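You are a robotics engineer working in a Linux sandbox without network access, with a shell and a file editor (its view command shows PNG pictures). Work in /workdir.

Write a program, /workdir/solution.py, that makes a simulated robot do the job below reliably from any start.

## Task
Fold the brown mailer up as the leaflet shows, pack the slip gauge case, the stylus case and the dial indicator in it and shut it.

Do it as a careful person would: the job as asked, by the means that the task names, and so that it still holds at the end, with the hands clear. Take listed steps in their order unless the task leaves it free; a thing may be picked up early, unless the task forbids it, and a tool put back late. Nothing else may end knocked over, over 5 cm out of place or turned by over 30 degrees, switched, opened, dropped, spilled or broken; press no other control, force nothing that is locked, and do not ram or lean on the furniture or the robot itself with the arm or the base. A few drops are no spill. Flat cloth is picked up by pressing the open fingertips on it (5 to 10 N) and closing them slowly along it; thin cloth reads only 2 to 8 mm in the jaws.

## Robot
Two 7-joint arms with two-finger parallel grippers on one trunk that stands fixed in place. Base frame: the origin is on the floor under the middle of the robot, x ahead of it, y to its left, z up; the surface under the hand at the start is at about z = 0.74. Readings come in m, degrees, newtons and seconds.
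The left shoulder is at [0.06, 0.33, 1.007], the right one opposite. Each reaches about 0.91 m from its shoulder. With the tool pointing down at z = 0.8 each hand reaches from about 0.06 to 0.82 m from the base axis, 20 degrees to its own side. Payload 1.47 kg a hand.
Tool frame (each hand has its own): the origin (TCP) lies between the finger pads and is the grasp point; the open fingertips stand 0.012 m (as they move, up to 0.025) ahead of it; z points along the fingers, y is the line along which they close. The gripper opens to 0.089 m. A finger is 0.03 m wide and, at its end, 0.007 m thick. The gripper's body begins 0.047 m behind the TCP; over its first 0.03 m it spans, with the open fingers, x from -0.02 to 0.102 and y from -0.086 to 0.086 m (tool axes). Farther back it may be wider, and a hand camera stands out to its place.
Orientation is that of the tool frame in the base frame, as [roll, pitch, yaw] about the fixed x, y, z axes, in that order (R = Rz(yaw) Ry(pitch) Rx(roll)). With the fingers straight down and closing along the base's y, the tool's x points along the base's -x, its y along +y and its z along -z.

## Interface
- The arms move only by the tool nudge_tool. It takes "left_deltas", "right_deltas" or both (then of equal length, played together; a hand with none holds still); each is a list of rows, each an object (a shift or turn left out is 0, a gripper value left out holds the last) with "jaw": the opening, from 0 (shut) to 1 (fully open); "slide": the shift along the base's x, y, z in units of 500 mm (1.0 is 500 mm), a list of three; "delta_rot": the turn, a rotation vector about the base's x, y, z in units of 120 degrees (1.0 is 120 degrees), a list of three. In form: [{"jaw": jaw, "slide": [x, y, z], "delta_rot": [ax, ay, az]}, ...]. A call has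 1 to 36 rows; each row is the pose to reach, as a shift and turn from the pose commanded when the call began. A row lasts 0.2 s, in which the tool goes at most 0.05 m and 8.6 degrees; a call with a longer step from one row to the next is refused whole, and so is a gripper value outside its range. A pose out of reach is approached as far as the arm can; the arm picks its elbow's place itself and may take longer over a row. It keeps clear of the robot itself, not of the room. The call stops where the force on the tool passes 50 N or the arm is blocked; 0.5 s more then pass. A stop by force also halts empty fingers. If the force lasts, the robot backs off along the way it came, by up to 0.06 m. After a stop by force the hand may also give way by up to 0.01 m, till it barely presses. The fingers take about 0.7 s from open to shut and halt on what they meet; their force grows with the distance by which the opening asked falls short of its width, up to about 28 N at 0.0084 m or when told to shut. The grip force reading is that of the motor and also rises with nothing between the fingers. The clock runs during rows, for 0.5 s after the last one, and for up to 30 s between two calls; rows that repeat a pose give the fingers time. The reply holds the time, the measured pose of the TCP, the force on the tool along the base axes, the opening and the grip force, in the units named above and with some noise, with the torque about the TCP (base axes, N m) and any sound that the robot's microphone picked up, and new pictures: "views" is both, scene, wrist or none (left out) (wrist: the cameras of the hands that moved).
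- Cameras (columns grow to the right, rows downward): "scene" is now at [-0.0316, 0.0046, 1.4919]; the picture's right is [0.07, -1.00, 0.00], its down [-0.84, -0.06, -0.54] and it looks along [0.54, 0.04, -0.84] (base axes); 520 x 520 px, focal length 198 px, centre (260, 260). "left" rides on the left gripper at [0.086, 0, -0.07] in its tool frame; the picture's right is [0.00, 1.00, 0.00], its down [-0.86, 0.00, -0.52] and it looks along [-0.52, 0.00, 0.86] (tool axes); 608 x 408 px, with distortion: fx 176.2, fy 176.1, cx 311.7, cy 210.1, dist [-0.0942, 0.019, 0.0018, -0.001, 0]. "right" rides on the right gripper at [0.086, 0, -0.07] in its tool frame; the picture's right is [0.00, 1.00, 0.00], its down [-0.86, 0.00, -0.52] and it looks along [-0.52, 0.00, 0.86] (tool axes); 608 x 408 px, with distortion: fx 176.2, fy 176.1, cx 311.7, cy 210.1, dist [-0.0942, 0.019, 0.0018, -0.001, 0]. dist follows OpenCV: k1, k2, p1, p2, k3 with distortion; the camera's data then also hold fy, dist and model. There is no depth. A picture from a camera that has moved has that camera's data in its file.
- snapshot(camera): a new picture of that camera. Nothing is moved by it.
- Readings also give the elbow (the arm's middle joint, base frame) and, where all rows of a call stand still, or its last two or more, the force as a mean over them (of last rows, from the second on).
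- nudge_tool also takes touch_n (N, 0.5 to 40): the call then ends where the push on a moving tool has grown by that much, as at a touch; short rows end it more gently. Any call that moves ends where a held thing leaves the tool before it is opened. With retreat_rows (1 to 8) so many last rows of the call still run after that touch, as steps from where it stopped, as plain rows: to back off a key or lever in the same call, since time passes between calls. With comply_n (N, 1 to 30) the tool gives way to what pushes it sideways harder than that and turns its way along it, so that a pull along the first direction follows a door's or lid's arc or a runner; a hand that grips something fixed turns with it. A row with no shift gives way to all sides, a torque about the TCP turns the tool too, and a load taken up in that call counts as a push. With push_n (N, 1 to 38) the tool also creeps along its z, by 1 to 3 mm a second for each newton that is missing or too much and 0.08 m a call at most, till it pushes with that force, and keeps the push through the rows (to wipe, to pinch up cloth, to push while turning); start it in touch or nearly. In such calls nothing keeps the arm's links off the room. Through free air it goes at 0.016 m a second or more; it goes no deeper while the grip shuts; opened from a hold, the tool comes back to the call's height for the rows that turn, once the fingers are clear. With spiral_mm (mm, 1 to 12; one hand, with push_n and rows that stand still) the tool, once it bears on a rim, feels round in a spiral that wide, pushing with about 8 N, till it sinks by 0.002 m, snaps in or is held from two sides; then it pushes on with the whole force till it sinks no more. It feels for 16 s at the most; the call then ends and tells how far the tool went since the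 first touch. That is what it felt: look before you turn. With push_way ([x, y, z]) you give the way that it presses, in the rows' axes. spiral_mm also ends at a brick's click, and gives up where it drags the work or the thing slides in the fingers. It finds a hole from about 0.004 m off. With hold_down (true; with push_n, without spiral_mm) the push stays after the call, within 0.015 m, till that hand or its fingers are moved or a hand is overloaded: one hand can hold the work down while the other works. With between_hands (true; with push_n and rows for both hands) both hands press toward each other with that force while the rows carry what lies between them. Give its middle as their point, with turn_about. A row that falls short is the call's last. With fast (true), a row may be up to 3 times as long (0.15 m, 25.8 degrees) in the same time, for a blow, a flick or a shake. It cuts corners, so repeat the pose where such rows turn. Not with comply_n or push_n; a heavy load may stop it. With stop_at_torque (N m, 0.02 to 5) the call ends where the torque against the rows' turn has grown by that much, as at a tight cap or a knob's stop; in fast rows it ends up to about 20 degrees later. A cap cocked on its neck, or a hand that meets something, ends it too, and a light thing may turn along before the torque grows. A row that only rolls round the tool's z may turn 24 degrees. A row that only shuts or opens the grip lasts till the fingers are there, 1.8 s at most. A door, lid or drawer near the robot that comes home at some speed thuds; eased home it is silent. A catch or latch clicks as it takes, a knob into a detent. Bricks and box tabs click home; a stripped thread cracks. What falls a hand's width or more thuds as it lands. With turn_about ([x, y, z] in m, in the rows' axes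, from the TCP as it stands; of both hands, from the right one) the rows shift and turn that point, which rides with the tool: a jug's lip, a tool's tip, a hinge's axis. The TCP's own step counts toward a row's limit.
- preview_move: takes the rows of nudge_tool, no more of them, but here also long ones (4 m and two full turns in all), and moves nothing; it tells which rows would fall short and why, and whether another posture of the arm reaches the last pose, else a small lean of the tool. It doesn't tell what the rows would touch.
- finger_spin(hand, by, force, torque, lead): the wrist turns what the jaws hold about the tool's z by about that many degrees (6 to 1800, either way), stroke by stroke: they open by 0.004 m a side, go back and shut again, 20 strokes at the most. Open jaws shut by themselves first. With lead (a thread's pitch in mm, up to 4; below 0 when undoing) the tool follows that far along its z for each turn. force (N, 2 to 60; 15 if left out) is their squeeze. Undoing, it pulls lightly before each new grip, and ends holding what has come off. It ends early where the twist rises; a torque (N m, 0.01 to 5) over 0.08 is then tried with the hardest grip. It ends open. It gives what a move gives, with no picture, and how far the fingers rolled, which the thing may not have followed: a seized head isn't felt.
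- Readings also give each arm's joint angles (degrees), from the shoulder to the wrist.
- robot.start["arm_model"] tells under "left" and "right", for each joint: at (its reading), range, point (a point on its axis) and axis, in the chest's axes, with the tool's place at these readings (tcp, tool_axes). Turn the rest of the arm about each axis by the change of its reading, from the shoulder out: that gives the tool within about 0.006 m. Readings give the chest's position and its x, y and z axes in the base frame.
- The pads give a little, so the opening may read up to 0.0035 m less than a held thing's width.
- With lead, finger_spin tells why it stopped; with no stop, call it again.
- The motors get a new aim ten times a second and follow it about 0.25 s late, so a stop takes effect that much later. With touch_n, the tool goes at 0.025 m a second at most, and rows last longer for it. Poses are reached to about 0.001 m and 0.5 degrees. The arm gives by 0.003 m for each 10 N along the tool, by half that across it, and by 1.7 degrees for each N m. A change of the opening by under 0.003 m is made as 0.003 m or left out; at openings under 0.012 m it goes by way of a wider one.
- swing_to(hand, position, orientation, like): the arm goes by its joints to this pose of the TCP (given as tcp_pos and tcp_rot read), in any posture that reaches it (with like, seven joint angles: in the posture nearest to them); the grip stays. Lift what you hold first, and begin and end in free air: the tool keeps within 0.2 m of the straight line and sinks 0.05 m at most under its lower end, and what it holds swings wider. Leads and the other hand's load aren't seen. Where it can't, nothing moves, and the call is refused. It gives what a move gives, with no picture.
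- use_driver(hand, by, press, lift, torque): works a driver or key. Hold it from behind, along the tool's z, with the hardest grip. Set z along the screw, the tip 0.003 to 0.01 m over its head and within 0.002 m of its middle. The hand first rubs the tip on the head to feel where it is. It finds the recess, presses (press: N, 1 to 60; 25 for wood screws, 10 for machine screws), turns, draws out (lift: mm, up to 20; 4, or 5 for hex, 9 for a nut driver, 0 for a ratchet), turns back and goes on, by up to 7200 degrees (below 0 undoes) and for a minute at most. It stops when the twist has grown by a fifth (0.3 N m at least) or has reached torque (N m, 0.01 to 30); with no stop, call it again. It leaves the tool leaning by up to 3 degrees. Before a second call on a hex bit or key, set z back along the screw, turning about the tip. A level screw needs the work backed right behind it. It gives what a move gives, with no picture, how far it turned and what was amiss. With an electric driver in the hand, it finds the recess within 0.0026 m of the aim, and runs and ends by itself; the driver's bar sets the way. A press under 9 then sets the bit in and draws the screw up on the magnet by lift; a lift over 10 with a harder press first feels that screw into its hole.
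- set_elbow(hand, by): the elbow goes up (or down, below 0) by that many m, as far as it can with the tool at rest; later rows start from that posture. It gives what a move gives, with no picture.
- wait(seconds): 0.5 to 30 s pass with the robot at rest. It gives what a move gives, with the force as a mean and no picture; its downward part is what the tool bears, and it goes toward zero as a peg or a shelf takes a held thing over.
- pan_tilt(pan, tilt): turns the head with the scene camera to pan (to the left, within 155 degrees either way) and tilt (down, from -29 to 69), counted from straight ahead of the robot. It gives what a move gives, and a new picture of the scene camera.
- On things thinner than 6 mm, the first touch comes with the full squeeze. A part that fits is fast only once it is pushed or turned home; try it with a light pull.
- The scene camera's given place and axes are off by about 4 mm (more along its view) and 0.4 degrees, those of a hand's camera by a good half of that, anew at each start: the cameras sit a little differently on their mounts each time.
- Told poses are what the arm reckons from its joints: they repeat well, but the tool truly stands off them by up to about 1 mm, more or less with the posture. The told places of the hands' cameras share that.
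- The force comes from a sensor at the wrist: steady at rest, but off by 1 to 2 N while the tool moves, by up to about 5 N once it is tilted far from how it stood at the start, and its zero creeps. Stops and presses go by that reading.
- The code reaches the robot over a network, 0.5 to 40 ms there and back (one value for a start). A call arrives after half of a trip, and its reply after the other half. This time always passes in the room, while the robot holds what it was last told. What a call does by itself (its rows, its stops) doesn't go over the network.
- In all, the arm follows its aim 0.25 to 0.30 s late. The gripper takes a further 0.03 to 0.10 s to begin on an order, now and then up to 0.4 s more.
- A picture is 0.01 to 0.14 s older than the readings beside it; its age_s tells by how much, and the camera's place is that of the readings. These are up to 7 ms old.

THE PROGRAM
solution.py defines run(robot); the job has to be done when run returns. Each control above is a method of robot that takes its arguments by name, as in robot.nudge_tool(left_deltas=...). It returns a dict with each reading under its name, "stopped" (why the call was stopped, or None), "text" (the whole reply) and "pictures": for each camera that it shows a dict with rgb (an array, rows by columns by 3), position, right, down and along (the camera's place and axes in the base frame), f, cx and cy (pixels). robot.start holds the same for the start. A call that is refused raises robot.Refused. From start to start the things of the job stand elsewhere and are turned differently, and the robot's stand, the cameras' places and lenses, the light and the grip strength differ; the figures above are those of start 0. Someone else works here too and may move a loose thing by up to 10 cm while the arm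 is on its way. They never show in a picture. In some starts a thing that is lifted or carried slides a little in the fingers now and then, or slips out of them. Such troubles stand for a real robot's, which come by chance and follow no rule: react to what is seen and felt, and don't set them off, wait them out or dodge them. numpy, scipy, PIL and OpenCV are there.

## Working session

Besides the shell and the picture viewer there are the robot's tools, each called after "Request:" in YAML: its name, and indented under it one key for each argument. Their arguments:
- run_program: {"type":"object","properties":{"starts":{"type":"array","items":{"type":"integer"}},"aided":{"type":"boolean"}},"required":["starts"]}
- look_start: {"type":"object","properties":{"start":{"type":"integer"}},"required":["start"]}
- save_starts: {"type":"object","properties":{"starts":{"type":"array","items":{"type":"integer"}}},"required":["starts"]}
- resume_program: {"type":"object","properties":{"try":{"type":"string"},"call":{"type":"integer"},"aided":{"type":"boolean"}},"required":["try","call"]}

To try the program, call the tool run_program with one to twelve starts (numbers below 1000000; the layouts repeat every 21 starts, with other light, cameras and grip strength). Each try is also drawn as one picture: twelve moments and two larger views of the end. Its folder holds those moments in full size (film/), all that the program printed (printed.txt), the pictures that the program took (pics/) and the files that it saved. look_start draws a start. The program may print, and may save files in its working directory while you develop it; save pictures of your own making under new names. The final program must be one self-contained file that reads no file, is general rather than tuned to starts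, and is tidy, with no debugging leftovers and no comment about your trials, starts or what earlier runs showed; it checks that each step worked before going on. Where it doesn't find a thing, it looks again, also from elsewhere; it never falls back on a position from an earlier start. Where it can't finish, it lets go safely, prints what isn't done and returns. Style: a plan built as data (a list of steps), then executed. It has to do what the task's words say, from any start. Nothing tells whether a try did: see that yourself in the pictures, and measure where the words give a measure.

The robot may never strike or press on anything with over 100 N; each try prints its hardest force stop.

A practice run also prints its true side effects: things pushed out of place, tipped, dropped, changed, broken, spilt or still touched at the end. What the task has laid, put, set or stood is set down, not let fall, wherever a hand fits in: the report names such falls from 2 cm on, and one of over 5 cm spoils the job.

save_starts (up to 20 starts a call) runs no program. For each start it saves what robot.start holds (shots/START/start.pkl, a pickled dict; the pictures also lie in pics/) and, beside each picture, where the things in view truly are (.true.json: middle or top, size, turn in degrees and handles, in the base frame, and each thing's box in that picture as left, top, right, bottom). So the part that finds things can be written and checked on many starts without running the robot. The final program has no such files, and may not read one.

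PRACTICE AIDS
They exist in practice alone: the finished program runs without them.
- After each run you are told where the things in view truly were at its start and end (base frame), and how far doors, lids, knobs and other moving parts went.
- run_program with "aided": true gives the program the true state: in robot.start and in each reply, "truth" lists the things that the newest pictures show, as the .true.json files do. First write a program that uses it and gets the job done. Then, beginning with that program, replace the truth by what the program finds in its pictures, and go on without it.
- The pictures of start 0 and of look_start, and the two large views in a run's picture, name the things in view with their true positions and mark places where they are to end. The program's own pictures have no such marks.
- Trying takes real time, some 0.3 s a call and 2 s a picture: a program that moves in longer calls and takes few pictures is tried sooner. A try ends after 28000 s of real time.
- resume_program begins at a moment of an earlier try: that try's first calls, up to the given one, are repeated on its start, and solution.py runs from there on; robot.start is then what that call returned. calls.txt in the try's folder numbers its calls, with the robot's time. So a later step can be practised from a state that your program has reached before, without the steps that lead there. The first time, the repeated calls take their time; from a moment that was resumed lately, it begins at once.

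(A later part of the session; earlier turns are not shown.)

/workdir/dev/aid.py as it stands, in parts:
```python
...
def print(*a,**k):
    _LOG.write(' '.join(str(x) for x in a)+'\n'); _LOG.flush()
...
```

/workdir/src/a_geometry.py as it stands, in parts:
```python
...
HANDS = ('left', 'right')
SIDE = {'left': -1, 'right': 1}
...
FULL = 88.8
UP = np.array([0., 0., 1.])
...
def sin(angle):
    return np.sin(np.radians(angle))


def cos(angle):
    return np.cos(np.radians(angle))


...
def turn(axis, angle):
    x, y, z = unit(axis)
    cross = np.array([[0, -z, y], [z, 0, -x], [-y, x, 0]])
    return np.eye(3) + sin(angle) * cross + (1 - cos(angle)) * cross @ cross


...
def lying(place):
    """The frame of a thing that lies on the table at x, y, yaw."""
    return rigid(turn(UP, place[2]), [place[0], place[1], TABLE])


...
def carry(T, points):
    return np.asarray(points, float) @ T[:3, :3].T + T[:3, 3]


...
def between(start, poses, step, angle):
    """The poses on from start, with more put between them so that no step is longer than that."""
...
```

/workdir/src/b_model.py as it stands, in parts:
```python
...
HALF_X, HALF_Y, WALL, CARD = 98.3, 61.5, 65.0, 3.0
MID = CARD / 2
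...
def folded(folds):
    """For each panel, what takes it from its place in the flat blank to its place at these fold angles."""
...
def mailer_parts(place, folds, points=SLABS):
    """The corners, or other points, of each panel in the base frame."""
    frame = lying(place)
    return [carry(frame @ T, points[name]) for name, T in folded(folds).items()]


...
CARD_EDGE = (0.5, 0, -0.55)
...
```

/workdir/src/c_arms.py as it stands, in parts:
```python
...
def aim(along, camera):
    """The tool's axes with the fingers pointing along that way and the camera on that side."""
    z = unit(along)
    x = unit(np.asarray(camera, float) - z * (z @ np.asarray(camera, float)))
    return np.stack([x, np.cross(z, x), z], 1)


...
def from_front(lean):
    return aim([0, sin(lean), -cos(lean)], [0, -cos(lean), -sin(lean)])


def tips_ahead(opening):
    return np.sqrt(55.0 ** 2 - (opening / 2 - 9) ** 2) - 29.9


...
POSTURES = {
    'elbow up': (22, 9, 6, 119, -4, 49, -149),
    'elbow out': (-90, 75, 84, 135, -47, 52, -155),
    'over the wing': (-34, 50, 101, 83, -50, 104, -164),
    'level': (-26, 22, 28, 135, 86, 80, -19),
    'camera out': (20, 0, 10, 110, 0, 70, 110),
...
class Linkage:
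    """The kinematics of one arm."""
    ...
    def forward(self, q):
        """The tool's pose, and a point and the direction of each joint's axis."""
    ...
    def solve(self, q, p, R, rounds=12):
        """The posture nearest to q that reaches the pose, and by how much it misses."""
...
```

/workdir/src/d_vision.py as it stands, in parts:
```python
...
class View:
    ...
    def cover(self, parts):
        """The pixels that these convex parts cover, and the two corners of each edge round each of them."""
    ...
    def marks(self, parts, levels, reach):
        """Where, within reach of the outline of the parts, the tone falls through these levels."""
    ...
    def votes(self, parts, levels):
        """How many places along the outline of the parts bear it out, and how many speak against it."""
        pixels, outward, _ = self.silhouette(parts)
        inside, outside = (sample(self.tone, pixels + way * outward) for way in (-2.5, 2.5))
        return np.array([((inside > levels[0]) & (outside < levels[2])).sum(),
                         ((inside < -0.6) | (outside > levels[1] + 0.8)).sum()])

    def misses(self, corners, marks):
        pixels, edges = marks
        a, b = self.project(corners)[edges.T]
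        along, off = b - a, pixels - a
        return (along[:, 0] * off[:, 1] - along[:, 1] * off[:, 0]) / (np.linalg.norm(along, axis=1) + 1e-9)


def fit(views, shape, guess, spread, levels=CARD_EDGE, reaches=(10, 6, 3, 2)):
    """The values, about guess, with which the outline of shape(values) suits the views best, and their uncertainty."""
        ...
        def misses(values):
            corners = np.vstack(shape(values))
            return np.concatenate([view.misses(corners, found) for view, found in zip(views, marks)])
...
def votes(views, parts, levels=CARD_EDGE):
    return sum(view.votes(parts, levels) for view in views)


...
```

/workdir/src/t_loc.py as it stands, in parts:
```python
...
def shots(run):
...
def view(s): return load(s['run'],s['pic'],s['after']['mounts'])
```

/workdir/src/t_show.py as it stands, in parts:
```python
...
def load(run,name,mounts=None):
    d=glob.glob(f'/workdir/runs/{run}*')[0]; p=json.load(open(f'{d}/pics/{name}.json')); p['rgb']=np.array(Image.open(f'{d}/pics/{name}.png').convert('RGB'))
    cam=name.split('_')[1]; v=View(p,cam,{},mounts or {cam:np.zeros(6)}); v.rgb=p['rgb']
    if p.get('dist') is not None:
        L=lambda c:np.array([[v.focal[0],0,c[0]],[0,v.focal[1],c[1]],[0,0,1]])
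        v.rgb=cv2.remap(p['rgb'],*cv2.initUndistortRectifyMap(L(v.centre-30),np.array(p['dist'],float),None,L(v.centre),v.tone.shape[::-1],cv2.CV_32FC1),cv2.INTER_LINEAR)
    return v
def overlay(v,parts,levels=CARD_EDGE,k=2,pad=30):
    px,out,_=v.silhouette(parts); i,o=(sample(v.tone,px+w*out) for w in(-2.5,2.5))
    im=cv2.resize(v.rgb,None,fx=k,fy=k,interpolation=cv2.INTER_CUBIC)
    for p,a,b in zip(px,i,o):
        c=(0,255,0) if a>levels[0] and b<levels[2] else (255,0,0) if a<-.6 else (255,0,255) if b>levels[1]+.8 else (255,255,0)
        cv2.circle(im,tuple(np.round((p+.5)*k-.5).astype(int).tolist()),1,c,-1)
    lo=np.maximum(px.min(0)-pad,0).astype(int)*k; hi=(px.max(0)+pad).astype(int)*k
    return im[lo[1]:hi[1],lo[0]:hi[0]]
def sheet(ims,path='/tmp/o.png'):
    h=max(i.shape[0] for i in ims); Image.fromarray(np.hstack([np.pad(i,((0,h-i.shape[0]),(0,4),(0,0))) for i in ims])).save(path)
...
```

```bash
cd /workdir; python3 dev/sum.py 046_start21 8 | grep -E '^8 ' | head -24; python3 dev/sum.py 046_start34 3 4 | grep -E '^[34] ' | cut -c1-200 | head -20; python3 dev/sum.py 046_start13 2 | grep -E '^2 ' | head -12
```

```text
8   fit 6 [494.5  -8.5 -89.6  77.2] [0.6 1.  0.3 0.9] 212 15
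8 looked t306 P(494.5,-8.5,-89.6) front wall~76 back wall~77 lid~4 B(-0.5,0.5,2.0;-0) bw=71 fw=76 rlw=38 
8 astride t310 L(-95,3,26)F(-0,-0,-0)w30q[64,39,-42,103,-152,-34,12] R(35,-70,38)F(0,0,0)w3q[21,9,21,146,52,4,-103] B(-2,1,2;-0) bw=71 
8    fine [-94.7   3.4  25.5] [-0.  -0.1 -0.3] 30.4 [76.2, 70.7] [-1.5  0.5  2. ]
8    fine [-94.6   3.2  25.5] [0.3 0.2 0.1] 3.2 [76.1, 70.6] [-1.5  0.5  2. ]
8    fine [-94.2   3.6  16.5] [-1.5 -4.1 12.6] 3.2 [84.9, 78.5] [-0.5  0.5  1. ]
8    fine [-94.4   3.6  15.5] [-1.2 -4.1 12.8] 3.2 [85.7, 79.3] [-0.5  0.5  1. ]
8    fine [-94.5   3.5  13.1] [-1.7 -4.1 11.8] 3.2 [87.9, 81.5] [-0.5  0.5  1. ]
8    fine [-95.    2.9  13.1] [-0.1  0.7  2.3] 3.2 [88.0, 81.6] [-0.5 -0.5  1. ]
8   fit 6 [494.1  -8.6 -89.5  78.5] [0.4 1.1 0.2 1. ] 265 54
8 looked t322 P(494.1,-8.6,-89.5) front wall~88 back wall~78 lid~4 B(-0.6,-0.1,1.0;-0) bw=82 fw=88 lid=-1 rlw=38 
8 FAILED Traceback (most recent call last):
8   File "solution.py", line 1425, in run
8     step(job, *arguments)
8     ~~~~^^^^^^^^^^^^^^^^^
8   File "solution.py", line 1108, in square_up
8     require(self.folds['back wall'] > 84, 'the walls do not come upright')
8     ~~~~~~~^^^^^^^^^^^^^^^^^^^^^^^^^^^^^^^^^^^^^^^^^^^^^^^^^^^^^^^^^^^^^^^
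8   File "solution.py", line 26, in require
8     raise Trouble(complaint)
8 <run_path>.Trouble: the walls do not come upright
8 
8 failed t322 L(-95,3,13)F(0,1,2)w3q[63,40,-41,103,-151,-32,11] R(145,-59,180)F(0,0,-0)w89q[18,-8,7,132,1,57,-141] B(-1,-0,1;-0) bw=82 lid=-1 rlw=38 
8 END real 567
3 ready t102 L(-29,-150,50)F(0,0,0)w0q[31,7,22,137,-5,36,-129] R(-15,43,50)F(0,0,0)w0q[9,32,16,103,17,58,-46] B(-1,-0,1;0)  
3 push t110 L(-30,-136,0)F(-1,-12,6)w0 R(-16,49,5)F(3,1,22)w0 B(-2,5,1;0)  
3 arc t115 L(-30,-73,44)F(0,0,0)w0 R(-16,53,5)F(1,5,21)w0 B(-3,11,1;-1) fw=7 
3 over t120 L(-31,-43,31)F(-0,0,0)w0 R(-15,42,5)F(2,4,22)w0 B(-2,0,1;-1) fw=7 
3   astray right [ -1.2   0.1 -14.2] 0.4 0.4 122.6
3   fit 6 [468.7 -52.8 -96.2   4. ] [0.3 0.6 0.1 1.3] 532 19
3 looked t126 P(468.7,-52.8,-96.2) front wall~4 B(0.2,-0.7,1.0;0) fw=7 
3 ready t130 L(-29,-150,51)F(0,0,0)w0q[26,7,26,137,-6,36,-130] R(-15,42,51)F(0,0,1)w0q[8,33,17,101,16,59,-44] B(0,-1,1;0) fw=7 
3 push t138 L(-30,-136,0)F(-2,-11,5)w0 R(-16,48,4)F(1,0,21)w0 B(-1,5,1;0)  
3 arc t143 L(-29,-84,55)F(-0,-4,2)w0 R(-16,50,4)F(1,3,22)w0 B(-1,8,1;0) fw=77 
3 over t148 L(-30,-43,32)F(-1,-3,3)w0 R(-15,42,4)F(1,3,22)w0 B(0,0,1;0) fw=135 
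3   astray right [ -2.   -1.  -14.1] 0.4 0.6 150.9
3   fit 6 [474.5 -53.4 -96.5  66.5] [0.6 0.8 0.1 0.6] 508 12
3 looked t154 P(474.5,-53.4,-96.5) front wall~67 B(-0.3,-0.6,2.0;0) fw=67 
4 pinched t163 L(-34,-76,35)F(0,-0,0)w3q[4,20,51,146,54,-19,-109] R(220,61,150)F(-0,0,0)w0q[-11,1,4,128,36,57,-114] B(2,-0,2;0)  
4 brought t164 L(-34,-76,35)F(0,0,0)w3q[18,20,43,142,67,-22,-110] R(219,40,150)F(0,0,1)w0q[-11,1,4,128,36,57,-114] B(2,0,2;0)  
4 beside t166 L(-34,-76,35)F(-0,-0,0)w3q[18,20,43,143,66,-22,-109] R(170,205,18)F(0,-0,1)w0q[-19,60,10,76,57,77,-134] B(1,0,2;0)  
4 under t168 L(-44,-75,49)F(-0,1,4)w3 R(101,204,17)F(0,0,0)w0 B(-7,2,22;1)t8 lwt=4 rlw=3 
4 FAILED }, **options)
4            ~~~~~~~~~~~~~~^^^^^^^^^^^^^^^^^^^^^^^^^^^
2 SWING left elbow up [  16.  -20.    1.  120.    0.   80. -148.] [  15.8  -20.     1.1  120.     0.3   79.9 -148.3] 157.8 None
2 SWING right elbow up [  16.  -20.    1.  120.    0.   80. -148.] [  15.6  -20.1    1.3  120.2    0.2   79.8 -148.3] 160.4 None
2   fit 1 [467.5 -56.3 -95.3] [0.3 0.4 0.1] 599 18
2 looked t162 P(467.5,-56.3,-95.3)  B(-0.0,-3.5,2.0;0)  
2 mounts {'scene': array([0., 0., 0., 0., 0., 0.]), 'left': array([0., 0., 0., 0., 0., 0.]), 'right': array([0., 0., 0., 0., 0., 0.])} None
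2 SWING left elbow up [  16.  -20.    1.  120.    0.   80. -148.] [  14.2  -20.2    2.3  120.3    1.    79.6 -148.8] 174.0 None
2 SWING right elbow up [  16.  -20.    1.  120.    0.   80. -148.] [  17.2  -19.8   -0.2  119.8   -0.1   80.2 -147.9] 178.2 None
2   fit 1 [465.8 -55.9 -95. ] [0.4 0.5 0.2] 382 18
2 looked t180 P(465.8,-55.9,-95.0)  B(0.3,-1.8,2.0;0)  
2 mounts {'scene': array([0., 0., 0., 0., 0., 0.]), 'left': array([0., 0., 0., 0., 0., 0.]), 'right': array([0., 0., 0., 0., 0., 0.])} None
2 SWING left elbow up [  16.  -20.    1.  120.    0.   80. -148.] [  13.3  -19.9    3.2  119.8    0.9   80.1 -149. ] 191.7 None
2 SWING right elbow up [  16.  -20.    1.  120.    0.   80. -148.] [  16.7  -19.9    0.3  120.     0.    79.9 -148.1] 195.9 None
```

```bash
cd /workdir; python3 dev/sum.py 046_start21 4 5 6 7 | grep -E '^[4567] ' | grep -v astray | cut -c1-190; ls runs/046_start21/pics | tr '\n' ' '
```

```text
4 pinched t154 L(-34,-76,36)F(-1,-1,3)w3q[78,20,-50,145,-62,-20,9] R(221,61,150)F(1,0,0)w0q[-10,17,10,108,31,62,-111] B(-0,0,2;-0)  
4 brought t155 L(-35,-75,36)F(0,1,2)w3q[77,20,-51,146,-64,-22,6] R(216,87,150)F(0,0,0)w0q[-10,17,10,108,31,62,-111] B(-1,1,1;0)  
4 beside t157 L(-34,-76,36)F(-1,-1,4)w3q[77,20,-51,146,-64,-23,6] R(170,206,19)F(-0,0,0)w0q[-19,65,18,70,52,71,-128] B(0,0,2;0)  
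4 under t159 L(-44,-75,49)F(1,1,4)w3 R(101,204,17)F(0,-0,-0)w0 B(-9,3,20;2)t7 lwt=4 rlw=3 
4 hold t167 L(-30,-9,5)F(-3,-3,21)w0q[60,60,-52,84,-118,-63,82] R(100,204,16)F(0,0,-1)w0q[-13,64,20,73,56,64,-128] B(-8,1,1;3) bw=10 lid=5 rlw=13 
4 eased t170 L(-30,-9,5)F(-2,-4,22)w0 R(99,181,74)F(-0,-0,0)w0 B(-8,1,1;2) bw=36 rlw=17 
4 hold t177 L(-187,-9,13)F(-2,-7,26)w0q[22,54,-38,109,-99,-75,23] R(99,181,74)F(-1,-0,0)w0q[-23,68,29,76,62,76,-136] B(-9,-1,2;2) bw=35 rlw=17 
4 bent t181 L(-187,-9,13)F(-2,-7,29)w0q[22,54,-38,109,-99,-75,23] R(100,-57,91)F(-1,-1,1)w0q[-40,38,33,134,72,73,-162] B(-9,-2,2;2)  
4   fit 6 [492.   -1.2 -87.7  41.8   8.3] [0.3 0.5 0.1 2.  3.7] 545 29
4 looked t198 P(492.0,-1.2,-87.7) front wall~67 back wall~42 lid~8 B(-0.1,1.0,2.0;-0) fw=66 
4 hold t209 L(-186,-9,12)F(-2,-7,28)w0q[22,52,-38,114,-98,-74,21] R(104,202,40)F(-0,-0,0)w0q[-20,72,32,68,49,68,-127] B(-0,1,2;-0) bw=45 lid=0 rlw=29 
4 bent t212 L(-186,-9,12)F(-2,-6,29)w0q[22,52,-38,114,-98,-74,21] R(99,-59,90)F(2,1,1)w0q[-48,44,42,132,65,66,-159] B(-0,-1,4;-1)t1 rlw=68 
4   fit 6 [489.   -1.4 -88.5  71.9   3.1] [0.3 0.5 0.1 1.5 4.7] 518 118
4 looked t229 P(489.0,-1.4,-88.5) front wall~67 back wall~72 lid~3 B(-0.4,1.0,2.0;-1) rlw=39 
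5 pinched t238 L(-35,-76,36)F(-0,-0,2)w3q[14,14,16,135,-131,-3,68] R(229,-60,140)F(0,0,0)w0q[-40,-9,34,141,46,62,-126] B(-0,1,2;-1)  
5 brought t239 L(-35,-62,40)F(-1,-1,3)w3q[45,32,-25,108,-131,-42,77] R(222,-60,140)F(0,0,0)w0q[-40,-9,34,141,46,62,-126] B(-1,1,2;0) lid=1 
5 backed t244 L(-35,-63,39)F(-1,0,6)w3q[44,33,-25,108,-131,-42,77] R(88,-45,34)F(1,0,0)w43q[-34,33,36,135,74,52,-158] B(-1,1,2;0) bw=68 rfe=110 
5 squeezed t247 L(-35,-63,40)F(-0,0,2)w3 R(69,-61,34)F(-1,1,0)w7 B(0,0,2;0) bw=68 rfe=172 
5 7.1000000000000005 5.8
5 backed t255 L(-35,-63,40)F(-0,-0,3)w3q[45,33,-25,108,-131,-43,77] R(87,45,34)F(0,1,-0)w43q[-32,43,37,121,71,48,-164] B(0,-1,2;0) bw=90 lid=0 rbe=110 rlw=39 
5 squeezed t258 L(-35,-63,39)F(-0,-0,1)w3 R(69,61,34)F(0,-0,0)w7 B(0,0,2;0) bw=88 lid=0 rbe=172 rlw=39 
5 7.1000000000000005 9.7
6   fit 6 [493.5 -12.  -89.7  74.    4.2] [0.3 0.6 0.2 2.4 4.5] 416 71
6 looked t270 P(493.5,-12.0,-89.7) front wall~68 back wall~74 lid~4 B(-0.0,2.5,1.0;-0) rlw=39 
7 pinched t278 L(-230,-60,140)F(0,0,0)w0q[31,26,-49,119,-123,-71,39] R(35,-76,37)F(-0,1,2)w3q[-18,24,69,148,70,-23,-126] B(-1,0,1;-0) bw=68 rlw=39 
7 brought t279 L(-227,-63,140)F(0,0,0)w0q[31,26,-49,119,-123,-71,39] R(36,-64,39)F(0,-0,0)w3q[21,10,13,139,37,22,-90] B(-1,-1,2;0) bw=68 rlw=39 
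7 backed t284 L(-89,-46,34)F(-1,0,1)w43q[4,56,-8,116,-92,-75,8] R(36,-63,39)F(1,0,0)w3q[21,10,13,139,37,22,-90] B(0,-1,2;0) bw=68 lfe=109 
7 squeezed t287 L(-70,-61,34)F(-1,-0,1)w7 R(36,-63,39)F(1,0,1)w3 B(0,-1,2;0) bw=69 lfe=172 
7 7.1000000000000005 6.3
7 backed t295 L(-88,45,34)F(-1,1,0)w44q[-1,63,-2,95,-95,-71,10] R(35,-64,39)F(1,-1,-0)w3q[21,10,13,139,37,22,-90] B(-2,-2,2;1) bw=88 lbe=110 
7 squeezed t298 L(-70,60,35)F(-1,0,4)w7 R(36,-64,39)F(0,-0,0)w3 B(-1,-1,2;0) bw=86 lbe=172 llw=-4 lid=-3 
7 7.1000000000000005 7.5
000_left.json 000_left.png 000_right.json 000_right.png 000_scene.json 000_scene.png 006_scene.json 006_scene.png 007_left.json 007_left.png 008_right.json 008_right.png 011_left.json 011_left.png 022_left.json 022_left.png 023_right.json 023_right.png 025_right.json 025_right.png 036_left.json 036_left.png 037_right.json 037_right.png 040_right.json 040_right.png 051_left.json 051_left.png 052_right.json 052_right.png 059_left.json 059_left.png 060_right.json 060_right.png 067_left.json 067_left.png 068_right.json 068_right.png 071_left.json 071_left.png 075_right.json 075_right.png 096_left.json 096_left.png 097_right.json 097_right.png 118_left.json 118_left.png 119_right.json 119_right.png 149_left.json 149_left.png 150_right.json 150_right.png 164_left.json 164_left.png 165_right.json 165_right.png 182_left.json 182_left.png 183_right.json 183_right.png 199_left.json 199_left.png 210_right.json 210_right.png 211_scene.json 211_scene.png 212_left.json 212_left.png 213_right.json 213_right.png 
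```

```bash
cd /workdir/src; cat > /tmp/k1.py <<'E'
import pickle
for f in ('a_geometry','b_model','c_arms'): exec(open('/workdir/src/'+f+'.py').read())
np.set_printoptions(precision=0,suppress=True,linewidth=200)
st=pickle.load(open('/workdir/shots/0/start.pkl','rb'))
L={h:Linkage(st,h) for h in HANDS}
print(L['left'].low,L['left'].high); print(L['left'].points, L['left'].tool[:3,3])
def at(place,tip,R,op=0,on=np.eye(4)):
    T=lying(place)@on; R=T[:3,:3]@R
    return carry(T,tip)-R[:,2]*tips_ahead(op),R
def follow(h,q,poses):
    qs=[]
    for p,R in between(L[h].forward(q)[:2],poses,30,8):
        q,m=L[h].solve(q,p,R); qs.append(q)
    return np.array(qs)
for lean in (20,10,0,-10):
  for wall in (67,78,88):
    out=[]
    for site in ((495,-10,-90),(470,-60,-90),(460,30,-90),(460,-100,-90)):
      for h in HANDS:
        s=SIDE[h]
        q,_=L[h].solve(np.array(POSTURES['elbow up'],float),*at(site,[s*145,-60,180],from_front(0)@turn(UP,15*s),FULL),rounds=40)
        R=aim([-s*sin(lean),cos(lean),0],[-s*cos(lean),-sin(lean),0]); on=folded({'front wall':wall})['front wall']
        qs=follow(h,q,[at(site,[s*35,-HALF_Y-WALL+d,MID],R,30,on) for d in (-40,28)])
        out.append(f"{qs[:,5].min():4.0f}/{qs[:,3].max():.0f}")
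    print(lean,wall,*out)
E
timeout 300 python3 /tmp/k1.py
```

```text
[-175. -116. -175.   -3. -175.  -95. -175.] [175. 118. 175. 181. 175. 178. 175.]
[[  60.  330. 1007.]
 [  60.  330. 1007.]
 [  10.  372. 1293.]
 [  56.  349. 1304.]
 [ 369.  190. 1299.]
 [ 369.  190. 1299.]
 [ 436.  154. 1202.]] [ 436.  154. 1052.]
20 67  -20/157   -5/158   -2/154   -7/167  -20/165  -17/160    2/148  -23/172
20 78    6/147    7/149    2/145    9/157    7/156    3/150    2/141   11/162
20 88   21/137   22/139   18/136   23/148   21/147   18/141   17/132   25/152
10 67    9/152    6/156   14/147   -8/165   -7/163    9/154   16/142  -11/171
10 78   12/143   11/146   14/139    9/155    9/153   12/145   16/134    9/160
10 88   26/134   26/136   26/131   24/146   23/144   24/137   27/126   24/151
0 67   24/146   23/149   28/142    6/160   10/157   27/148   31/136    2/166
0 78   26/137   25/139   29/133   21/150   23/147   27/139   32/129   17/156
0 88   36/130   35/132   37/129   32/141   32/140   35/134   39/125   30/147
-10 67   36/141   34/144   39/137   29/155   33/152   37/143   42/132   15/161
-10 78   40/134   39/136   44/131   35/146   38/144   42/137   47/127   31/152
-10 88   47/130   46/132   50/129   42/141   44/140   48/134   53/125   40/145
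```

```bash
cd /workdir/src; cat > /tmp/t2.py <<'E'
exec(open('/workdir/src/t_loc.py').read())
S=[s for s in shots('046_start13') if s['step']==2][:4]
mounts={h:np.zeros(6) for h in HANDS}
views=[load(s['run'],s['pic'],mounts) for s in S]
def shape(values):
    mounts.update(zip(HANDS, values[3:].reshape(2, 6)))
    return mailer_parts(values[:3], {})
values,_=fit(views, shape, [467.5,-56.3,-95.3, *np.zeros(12)], [10, 10, 4, *([2.5] * 3 + [0.3] * 3) * 2], reaches=(10, 6, 3, 2, 1.5))
print(values,S[0]['place'],[v.votes(shape(values),CARD_EDGE) for v in views])
ims=[overlay(v,shape(values),k=1) for v in views]
S=[s for s in shots('046_start38') if s['step']==2][:2]
ims2=[overlay(view(s),mailer_parts(s['place'],{}),k=1,pad=80) for s in S]
sheet(ims[2:]+ims2)
E
timeout 300 python3 /tmp/t2.py
```

```text
[465.1 -56.  -95.3   3.7  -0.7  -1.1  -0.    0.2   0.3  -1.7   1.7  -2.2  -0.1  -0.   -0.1] [464. -56. -95.] [array([147,  43]), array([298,  13]), array([362,   5]), array([299,   7])]
```

View /tmp/o.png

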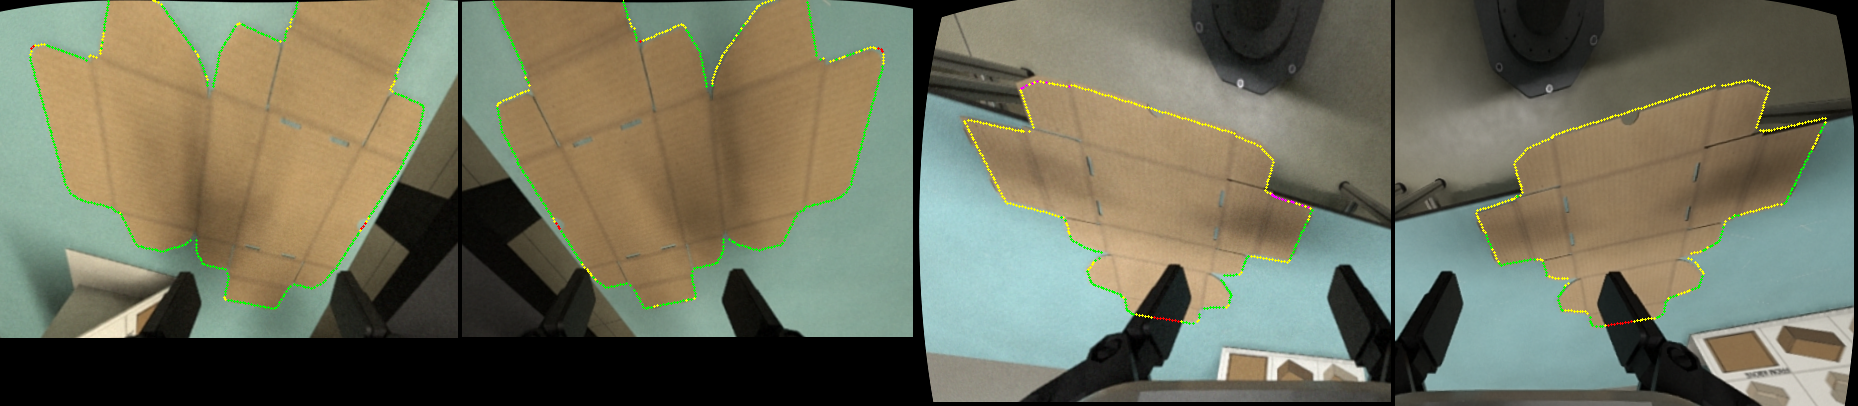

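```bash
cd /workdir/src; cat >> /tmp/t2.py <<'E'
def tonepic(v):
    t=np.clip((v.tone+2)/5,0,1); return cv2.applyColorMap((t*255).astype(np.uint8),cv2.COLORMAP_JET)[...,::-1]
S=[s for s in shots('046_start38') if s['step']==2][:2]
v38=view(S[0])
for v,parts in ((views[0],shape(values)),(v38,mailer_parts(S[0]['place'],{}))):
    m=v.cover(parts)[0]; inside=cv2.erode(m,np.ones((9,9)))>0; teal=(v.tone<-0.4)&(v.bright>60)
    print(np.percentile(v.tone[inside],[5,25,50,75,95]).round(2), np.percentile(v.tone[teal],[5,25,50,75,95]).round(2), teal.mean())
sheet([overlay(views[0],shape(values),k=1,pad=200),tonepic(views[0]),tonepic(v38)])
E
timeout 300 python3 /tmp/t2.py
```

```text
[465.1 -56.  -95.3   3.7  -0.7  -1.1  -0.    0.2   0.3  -1.7   1.7  -2.2  -0.1  -0.   -0.1] [464. -56. -95.] [array([147,  43]), array([298,  13]), array([362,   5]), array([299,   7])]
[0.5 0.8 0.9 0.9 1. ] [-1.2 -1.1 -1.1 -1.  -0.8] 0.28653270382312296
[0.6 0.8 0.8 0.9 1. ] [-1.1 -1.1 -1.1 -1.  -0.9] 0.19816456829929885
```

View /tmp/o.png

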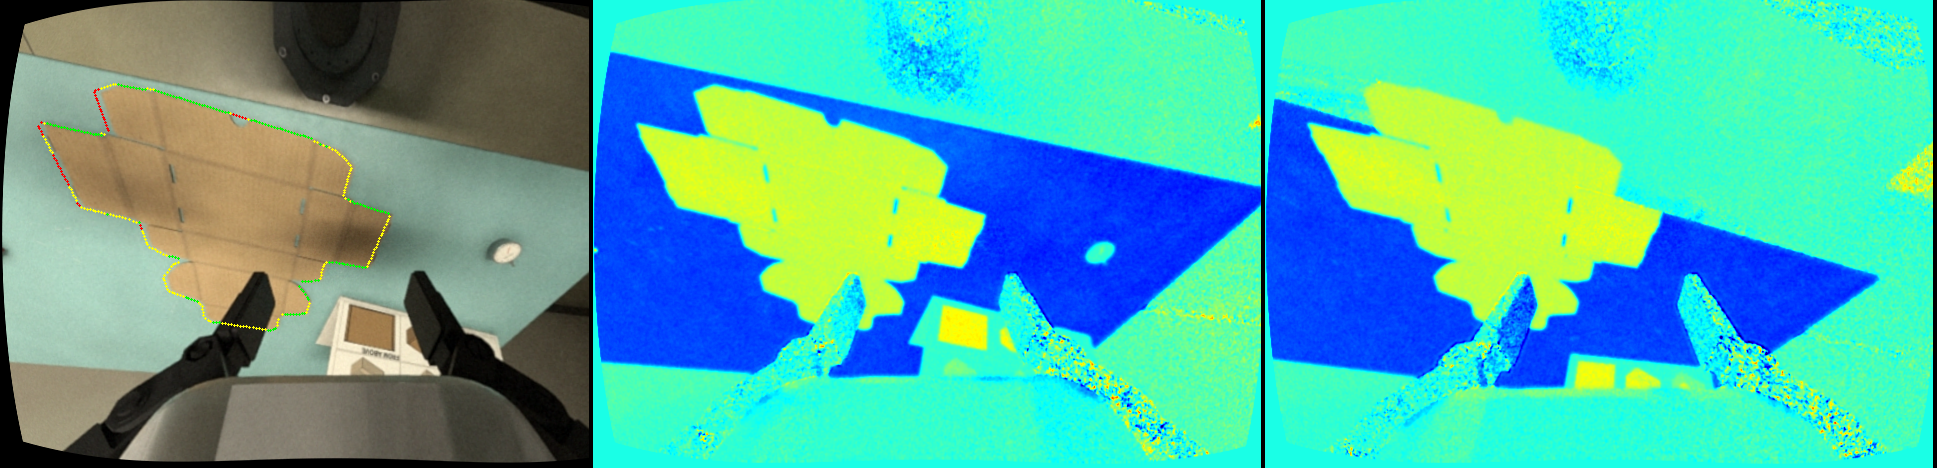

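```bash
cd /workdir/src; cat > /tmp/t3.py <<'E'
exec(open('/workdir/src/t_loc.py').read())
for run in ('046_start13','045_start13','046_start38','046_start46'):
  d=glob.glob(f'/workdir/runs/{run}*')[0]
  for s in [s for s in shots(run) if s['step']==2][:8 if run=='046_start13' else 6]:
    v=load(run,s['pic'],{h:np.zeros(6) for h in ('scene',*HANDS)}); p=json.load(open(f"{d}/pics/{s['pic']}.json"))
    shape=lambda x: mailer_parts(x,{})
    x,dd=fit([v],shape,s['place'],[12,12,5],reaches=(10,6,3,2,1.5))
    print(run,s['pic'],(x-s['place']),v.votes(shape(x),CARD_EDGE),p.get('age_s'),v.told)
E
timeout 300 python3 /tmp/t3.py; grep -E '^(9[0-9]|10[0-9]) ' ../runs/046_start13/calls.txt | tr '\n' ';'
```

```text
046_start13 127_left [ 3.7 -0.2 -0.1] [306   5] 0.05 [ 339.8   81.5 1002.4]
046_start13 128_right [ 0.6 -0.  -0.4] [235  13] 0.035 [ 314.7 -165.2 1002.6]
046_start13 131_left [ 6.8  2.2 -0.2] [351   5] 0.031 [ 518.1 -132.1  992.3]
046_start13 134_right [ 3.1 -2.9 -0.2] [210   8] 0.031 [528.5   9.2 993. ]
046_start13 141_left [ 3.5  0.3 -0.1] [300   5] 0.032 [ 338.8   79.4 1003. ]
046_start13 142_right [ 0.8  0.3 -0.4] [249  12] 0.026 [ 313.7 -166.7 1002.2]
046_start13 144_left [ 6.8  2.1 -0.3] [347   4] 0.023 [ 516.3 -131.6  992.5]
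046_start13 148_right [ 2.7 -3.1 -0.2] [192  10] 0.023 [526.3  10.1 992.4]
045_start13 069_left [2.9 0.2 0.4] [299   5] 0.025 [ 337.7   77.9 1001.7]
045_start13 070_right [0.2 0.8 0.1] [250  13] 0.033 [ 320.8 -168.9 1002.8]
045_start13 073_left [6.4 2.5 0.2] [352   4] 0.047 [ 521.1 -131.   991.7]
045_start13 077_right [ 2.3 -2.9  0.3] [207  10] 0.047 [529.   11.8 992.6]
046_start38 081_left [-1.5 -1.   0. ] [156   9] 0.035 [ 336.4  116.7 1002.1]
046_start38 082_right [ 6.1  6.4 -0.7] [113  61] 0.026 [ 346.7 -130.9 1003.7]
046_start38 085_left [ 1.7 -0.1 -0.1] [202   5] 0.046 [540.6 -70.1 992.4]
046_start38 089_right [ 9.2 -3.3  0.4] [131 130] 0.034 [538.5  71.4 993.1]
046_start38 096_left [-1.4 -1.4  0. ] [152  10] 0.022 [ 337.6  119.7 1002.2]
046_start38 097_right [ 6.4  6.8 -0.8] [112  74] 0.036 [ 346.  -128.6 1002.4]
046_start46 124_left [ 1.5 -4.1 -0. ] [236   5] 0.085 [ 343.6  104.8 1002.3]
046_start46 125_right [-3.3 -2.5 -0. ] [271  12] 0.08 [ 355.6 -142.5 1001.7]
046_start46 127_left [ 3.4  0.8 -0. ] [192   2] 0.084 [550.1 -80.7 992.6]
046_start46 131_right [-0.9  2.7 -0. ] [241   2] 0.096 [542.8  62.7 991.9]
90 144.2 s nudge_tool;91 145.6 s nudge_tool;92 146.8 s nudge_tool;93 148.2 s nudge_tool;94 149.7 s nudge_tool;95 151.1 s nudge_tool;96 152.3 s nudge_tool;97 154.9 s nudge_tool;98 154.9 s snapshot;99 155.0 s snapshot;100 156.8 s nudge_tool;101 157.8 s swing_to;102 158.8 s nudge_tool;103 160.4 s swing_to;104 162.2 s nudge_tool;105 162.2 s snapshot;106 162.3 s snapshot;107 165.8 s nudge_tool;108 165.9 s snapshot;109 168.9 s nudge_tool;
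```

```bash
cd /workdir/src; cat > /tmp/t4.py <<'E'
exec(open('/workdir/src/t_loc.py').read())
np.set_printoptions(precision=2,suppress=True,linewidth=200)
for run in ('046_start13','046_start38','046_start46','046_start27'):
  S=[s for s in shots(run) if s['step']==2 and s['cam']!='scene']; S=S[:4]
  for label,reaches,prior,lens in (('old',(10,6,3,2,1.5),(2.5,.3),0),('more',(10,8,6,5,4,3,3,2,2,1.5),(2.5,.3),0),('wide',(10,8,6,5,4,3,3,2,2,1.5),(5,.8),0),('lens',(10,8,6,5,4,3,3,2,2,1.5),(2.5,.3),1)):
    mounts={h:np.zeros(6) for h in HANDS}
    views=[load(s['run'],s['pic'],mounts) for s in S]; f0=[v.focal.copy() for v in views]; c0=[v.centre.copy() for v in views]
    def shape(values):
        mounts.update(zip(HANDS, values[3:15].reshape(2, 6)))
        for v,f,c in zip(views,f0,c0):
            k=HANDS.index(v.camera); v.focal=f*(1+values[15+3*k]/100); v.centre=c+values[16+3*k:18+3*k]
        return mailer_parts(values[:3], {})
    values,d=fit(views, shape, [*(S[0]['place']+[2,2,0]), *np.zeros(18)], [10, 10, 4, *([prior[0]] * 3 + [prior[1]] * 3) * 2,*([1,2,2]*2 if lens else [1e-3]*6)], reaches=reaches)
    print(run,label,(values[:3]-S[0]['place']).round(1),values[3:9].round(1),values[9:15].round(1),values[15:].round(1) if lens else '',*[v.votes(shape(values),CARD_EDGE) for v in views])
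E
timeout 500 python3 /tmp/t4.py
```

```text
046_start13 old [ 1.1 -0.  -0.4] [ 3.7 -0.7 -1.1 -0.   0.2  0.3] [-1.7  1.7 -2.2 -0.1 -0.  -0.1]  [147  43] [298  13] [362   5] [303   7]
046_start13 more [ 0.5 -0.6 -0.3] [ 4.2 -1.  -1.3 -0.   0.2  0.3] [-2.4  1.3 -2.7 -0.1 -0.  -0. ]  [135  65] [295  13] [361   5] [355   5]
046_start13 wide [ 0.7  0.8 -0.7] [ 4.9 -0.9 -1.2 -0.2 -0.1  0.7] [-3.1  0.4 -2.8 -0.2 -0.   0.3]  [177  24] [272  13] [369   5] [336   5]
046_start13 lens [ 0.4 -0.6 -0.3] [ 3.4 -1.1 -0.8  0.   0.2  0.3] [-2.3  0.6 -1.6  0.  -0.  -0.1] [-0.2 -1.1 -0.2 -0.4  0.1 -1. ] [130  73] [290  13] [358   4] [360   3]
046_start38 old [ 2.5 -0.4 -0.2] [-1.1 -1.5  1.4 -0.1 -0.2 -0. ] [-1.4 -1.5  3.8 -0.  -0.1 -0.2]  [86 55] [173  10] [251  12] [249  15]
046_start38 more [ 2.4 -0.2 -0.2] [-1.  -1.3  1.5 -0.1 -0.2 -0.1] [-1.6 -1.6  3.7 -0.  -0.1 -0.2]  [88 49] [164  10] [246  16] [249  15]
046_start38 wide [ 1.1 -0.4  0.5] [-0.4 -1.3  2.4 -0.1  0.  -0.5] [-4.  -2.6  4.5 -0.1  0.4 -0.7]  [161  13] [176   9] [257  10] [244   9]
046_start38 lens [ 2.5 -0.5 -0.2] [-0.5 -1.3  1.1 -0.1 -0.1 -0. ] [-1.6 -0.9  2.7 -0.1 -0.  -0.2] [ 0.2  0.6  0.2  0.6 -0.2  0.7] [88 55] [174  10] [246  12] [247  14]
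046_start46 old [-0.3 -0.3 -0.1] [ 2.9 -2.1  2.  -0.1  0.1  0. ] [ 0.8  0.8  3.1 -0.1  0.   0.1]  [233   5] [215  14] [384   3] [371   5]
046_start46 more [-0.3 -0.3 -0.1] [ 2.9 -2.1  2.1 -0.1  0.1  0. ] [ 0.8  0.8  3.1 -0.1  0.   0.1]  [234   5] [216  13] [384   3] [372   4]
046_start46 wide [-0.4 -1.8  0.3] [ 3.6 -3.5  1.6 -0.1  0.2 -0.4] [ 0.8  1.5  3.7 -0.1  0.2 -0.2]  [185  25] [288  11] [382   6] [378   5]
046_start46 lens [-0.1 -0.4 -0.1] [ 2.2 -2.1  1.4 -0.1  0.1 -0. ] [-0.   0.6  1.9 -0.1 -0.1  0.1] [ 0.3 -0.5  0.2  0.6 -1.2 -0.2] [227   6] [218  12] [374   3] [368   5]
046_start27 old [ 0.6 -1.1 -0.5] [ 1.3  1.   3.2 -0.1 -0.   0.2] [ 1.8  0.5 -1.3 -0.   0.1  0.1]  [306  13] [300  12] [376   5] [368   5]
046_start27 more [ 0.6 -1.1 -0.5] [ 1.3  1.   3.2 -0.1 -0.   0.2] [ 1.8  0.5 -1.3 -0.   0.1  0.1]  [306  13] [300  12] [376   5] [369   5]
046_start27 wide [ 0.5 -0.7 -0.7] [ 1.7  1.2  3.6 -0.1 -0.1  0.3] [ 2.4  0.1 -1.7 -0.1 -0.1  0.1]  [309  13] [302  11] [373   6] [381   4]
046_start27 lens [ 0.7 -1.1 -0.5] [ 0.9  0.8  2.2 -0.1 -0.1  0.2] [ 1.5 -0.1 -0.9  0.  -0.   0. ] [ 0.5 -0.4 -0.1 -0.1 -0.6 -0.6] [305  13] [302  12] [375   4] [368   6]
```

```bash
cd /workdir/src; cat > /tmp/t5.py <<'E'
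exec(open('/workdir/src/t_loc.py').read())
np.set_printoptions(precision=2,suppress=True,linewidth=200)
for run,dyaw in (('046_start13',-.3),('046_start38',0),('046_start46',0),('046_start27',-.5)):
  S=[s for s in shots(run) if s['step']==2 and s['cam']!='scene'][:4]
  for s in sorted(S,key=lambda s:s['cam']):
    mounts={h:np.zeros(6) for h in HANDS}
    v=load(s['run'],s['pic'],mounts)
    def shape(values):
        mounts[v.camera]=values
        return mailer_parts(S[0]['place']+[0,0,dyaw], {})
    values,d=fit([v], shape, np.zeros(6), [10]*3+[2]*3, reaches=(10,8,6,5,4,3,3,2,2,1.5))
    print(run,s['pic'],'cam',values[:3].round(1),values[3:],'base',(values[:3]@v.axes).round(1),values[3:]@v.axes,'sd',d[[0,1,2]].round(1),v.votes(shape(values),CARD_EDGE))
E
timeout 500 python3 /tmp/t5.py
```

```text
046_start13 127_left cam [ 0.6 -2.2 -2.8] [-0.02  0.04  0.21] base [-3.4  0.   1.3] [ 0.15  0.01 -0.16] sd [2.6 2.  2. ] [300   5]
046_start13 131_left cam [ 4.7 -0.7 -1.1] [-0.07  0.24  0.32] base [-4.3 -2.1  0.6] [-0.    0.38 -0.15] sd [1.5 1.3 0.8] [368   5]
046_start13 128_right cam [-1.4  0.1 -3.3] [-0.31 -0.11 -0.13] base [-2.  -0.8  2.9] [-0.25 -0.23  0.06] sd [2.5 2.  1.9] [303  13]
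046_start13 134_right cam [-4.7  0.5 -2.9] [-0.13  0.15  0.07] base [-3.9  2.7  2.8] [-0.18 -0.1   0.02] sd [1.5 1.4 0.8] [371   3]
046_start38 081_left cam [-1.8  0.4  3.5] [-0.09 -0.07  0.06] base [ 2.6 -1.1 -2.7] [ 0.   -0.1  -0.09] sd [4.7 3.5 4.1] [177  10]
046_start38 085_left cam [ 1.8 -0.7  3.3] [ 0.02 -0.34 -0.18] base [-2.1  0.4 -3.2] [ 0.11 -0.37 -0.02] sd [1.6 1.5 1.2] [258   5]
046_start38 082_right cam [ 0.8 -4.8  2.4] [-0.09 -0.14 -0.23] base [-2.6  1.5 -4.5] [-0.25 -0.03  0.12] sd [5.  2.4 3.5] [175  10]
046_start38 089_right cam [-4.8 -2.6  4.6] [-0.17  0.17 -0.27] base [-4.7  1.1 -5.3] [-0.16  0.04  0.32] sd [2.3 3.7 1.2] [253  12]
046_start46 124_left cam [-0.4 -2.2  1.3] [-0.01  0.27 -0.07] base [-1.  -0.8 -2.3] [0.18 0.05 0.2 ] sd [2.4 1.9 1.8] [304   5]
046_start46 127_left cam [ 3.5 -2.7  2.4] [-0.13  0.05 -0.25] base [-2.9 -2.2 -3.4] [ 0.15 -0.03  0.24] sd [1.4 1.2 0.7] [385   6]
046_start46 125_right cam [5.  1.1 2.7] [-0.01 -0.05  0.03] base [ 3.4  4.4 -1.7] [-0.03 -0.   -0.05] sd [2.5 1.9 1.9] [304   9]
046_start46 131_right cam [1.2 0.9 3.3] [ 0.13 -0.04  0.09] base [ 0.6 -2.7 -2.4] [ 0.13 -0.04 -0.1 ] sd [1.4 1.4 0.8] [373   5]
046_start27 075_left cam [1.6 0.8 2.6] [-0.12  0.09  0.27] base [ 1.3  2.3 -1.8] [ 0.24 -0.03 -0.18] sd [2.3 1.9 1.8] [308  12]
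046_start27 079_left cam [2.8 2.3 4.2] [-0.09 -0.21  0.03] base [-4.1  2.8 -2.4] [ 0.14 -0.11 -0.14] sd [1.4 1.3 0.7] [373   4]
046_start27 076_right cam [ 2.3  0.1 -2. ] [-0.08  0.01 -0.11] base [-0.5  2.5  1.8] [-0.07 -0.07  0.1 ] sd [2.6 2.  2. ] [297  11]
046_start27 083_right cam [ 1.3 -0.5 -2.2] [-0.1   0.06  0.03] base [1.6 1.3 1.6] [-0.11 -0.04  0.  ] sd [1.5 1.4 0.8] [382   3]
```

```bash
cd /workdir/src; cat > /tmp/t6.py <<'E'
exec(open('/workdir/src/t_loc.py').read())
from scipy.optimize import least_squares
np.set_printoptions(precision=2,suppress=True,linewidth=200)
for run in ('046_start13','046_start38','046_start46','046_start27','046_start22','046_start31','045_start18','045_start4'):
  S=[s for s in shots(run) if s['step']==2 and s['cam']!='scene'][:4]
  mounts={h:np.zeros(6) for h in HANDS}; views=[load(s['run'],s['pic'],mounts) for s in S]; marks=[]
  for v in views:
    def shape(values):
        mounts[v.camera]=values
        return mailer_parts(S[0]['place'], {})
    values,d=fit([v], shape, np.zeros(6), [10]*3+[2]*3, reaches=(10,8,6,5,4,3,3,2,2,1.5))
    marks.append(v.marks(shape(values),CARD_EDGE,1.5))
  def res(x,split=False):
    mounts.update(zip(HANDS,x[3:15].reshape(2,6))); c=np.vstack(mailer_parts(x[:3],{}))
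    r=[v.misses(c,m) for v,m in zip(views,marks)]
    return r if split else np.concatenate([0.3*np.concatenate(r),x[3:]/([2.5]*3+[.3]*3+[2.5]*3+[.3]*3)])
  x=least_squares(res,np.array([*S[0]['place'],*np.zeros(12)])).x
  print(run,(x[:3]-S[0]['place']).round(1),x[3:9].round(1),x[9:].round(1),[round(float(r.std()),2) for r in res(x,True)],[round(float(r.mean()),2) for r in res(x,True)],[len(m[0]) for m in marks])
E
timeout 500 python3 /tmp/t6.py
```

```text
046_start13 [ 1.4  1.4 -0.9] [ 5.4 -0.  -0.8 -0.1 -0.4  0.7] [-2.1  0.  -3.4 -0.1 -0.2  0.5] [0.91, 0.81, 0.75, 0.71] [0.05, -0.23, -0.06, 0.13] [307, 307, 383, 382]
046_start38 [ 1.3 -0.1  0.3] [-0.5 -0.9  2.4 -0.1 -0.  -0.4] [-4.1 -3.3  4.9 -0.2  0.5 -0.5] [0.82, 0.71, 0.62, 0.6] [-0.07, 0.06, 0.11, 0.07] [185, 178, 277, 265]
046_start46 [ 0.5 -0.6 -0. ] [ 2.9 -2.3  2.1 -0.1 -0.  -0.1] [ 1.4  1.3  3.3 -0.   0.1  0.1] [0.87, 0.87, 0.67, 0.7] [-0.16, -0.15, -0.0, -0.09] [307, 310, 394, 380]
046_start27 [ 0.5 -0.9 -0.6] [ 1.8  1.1  3.5 -0.1 -0.1  0.2] [ 2.3  0.  -1.6 -0.1 -0.   0. ] [0.47, 0.49, 0.52, 0.51] [0.08, 0.11, 0.09, 0.16] [314, 304, 384, 389]
046_start22 [ 0.   0.6 -0.3] [ 1.7  2.5 -2.1 -0.1  0.1 -0.3] [-0.4  0.5 -0.1 -0.2  0.2 -0.3] [0.49, 0.48, 0.48, 0.53] [0.14, 0.09, 0.17, 0.15] [260, 257, 328, 326]
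046_start31 [-0.1 -0.3  0.2] [ 0.4  0.7  1.8 -0.2 -0.1 -0.1] [-0.7  1.7  4.5 -0.1  0.1 -0. ] [0.51, 0.49, 0.52, 0.55] [0.17, 0.09, 0.12, 0.1] [306, 305, 382, 386]
045_start18 [ 0.4 -0.2  0.5] [-1.2  0.1 -0.8  0.1  0.2 -0.3] [-0.7 -1.5  0.7 -0.1  0.   0. ] [0.56, 0.51, 0.51, 0.55] [0.08, 0.16, 0.19, 0.16] [211, 207, 301, 306]
045_start4 [ 0.5  0.  -0.4] [ 3.9  1.3 -0.8 -0.2  0.   0.2] [-0.3  0.8 -1.2 -0.3 -0.3  0.2] [0.46, 0.52, 0.49, 0.51] [0.26, 0.15, 0.11, 0.19] [302, 304, 380, 383]
```

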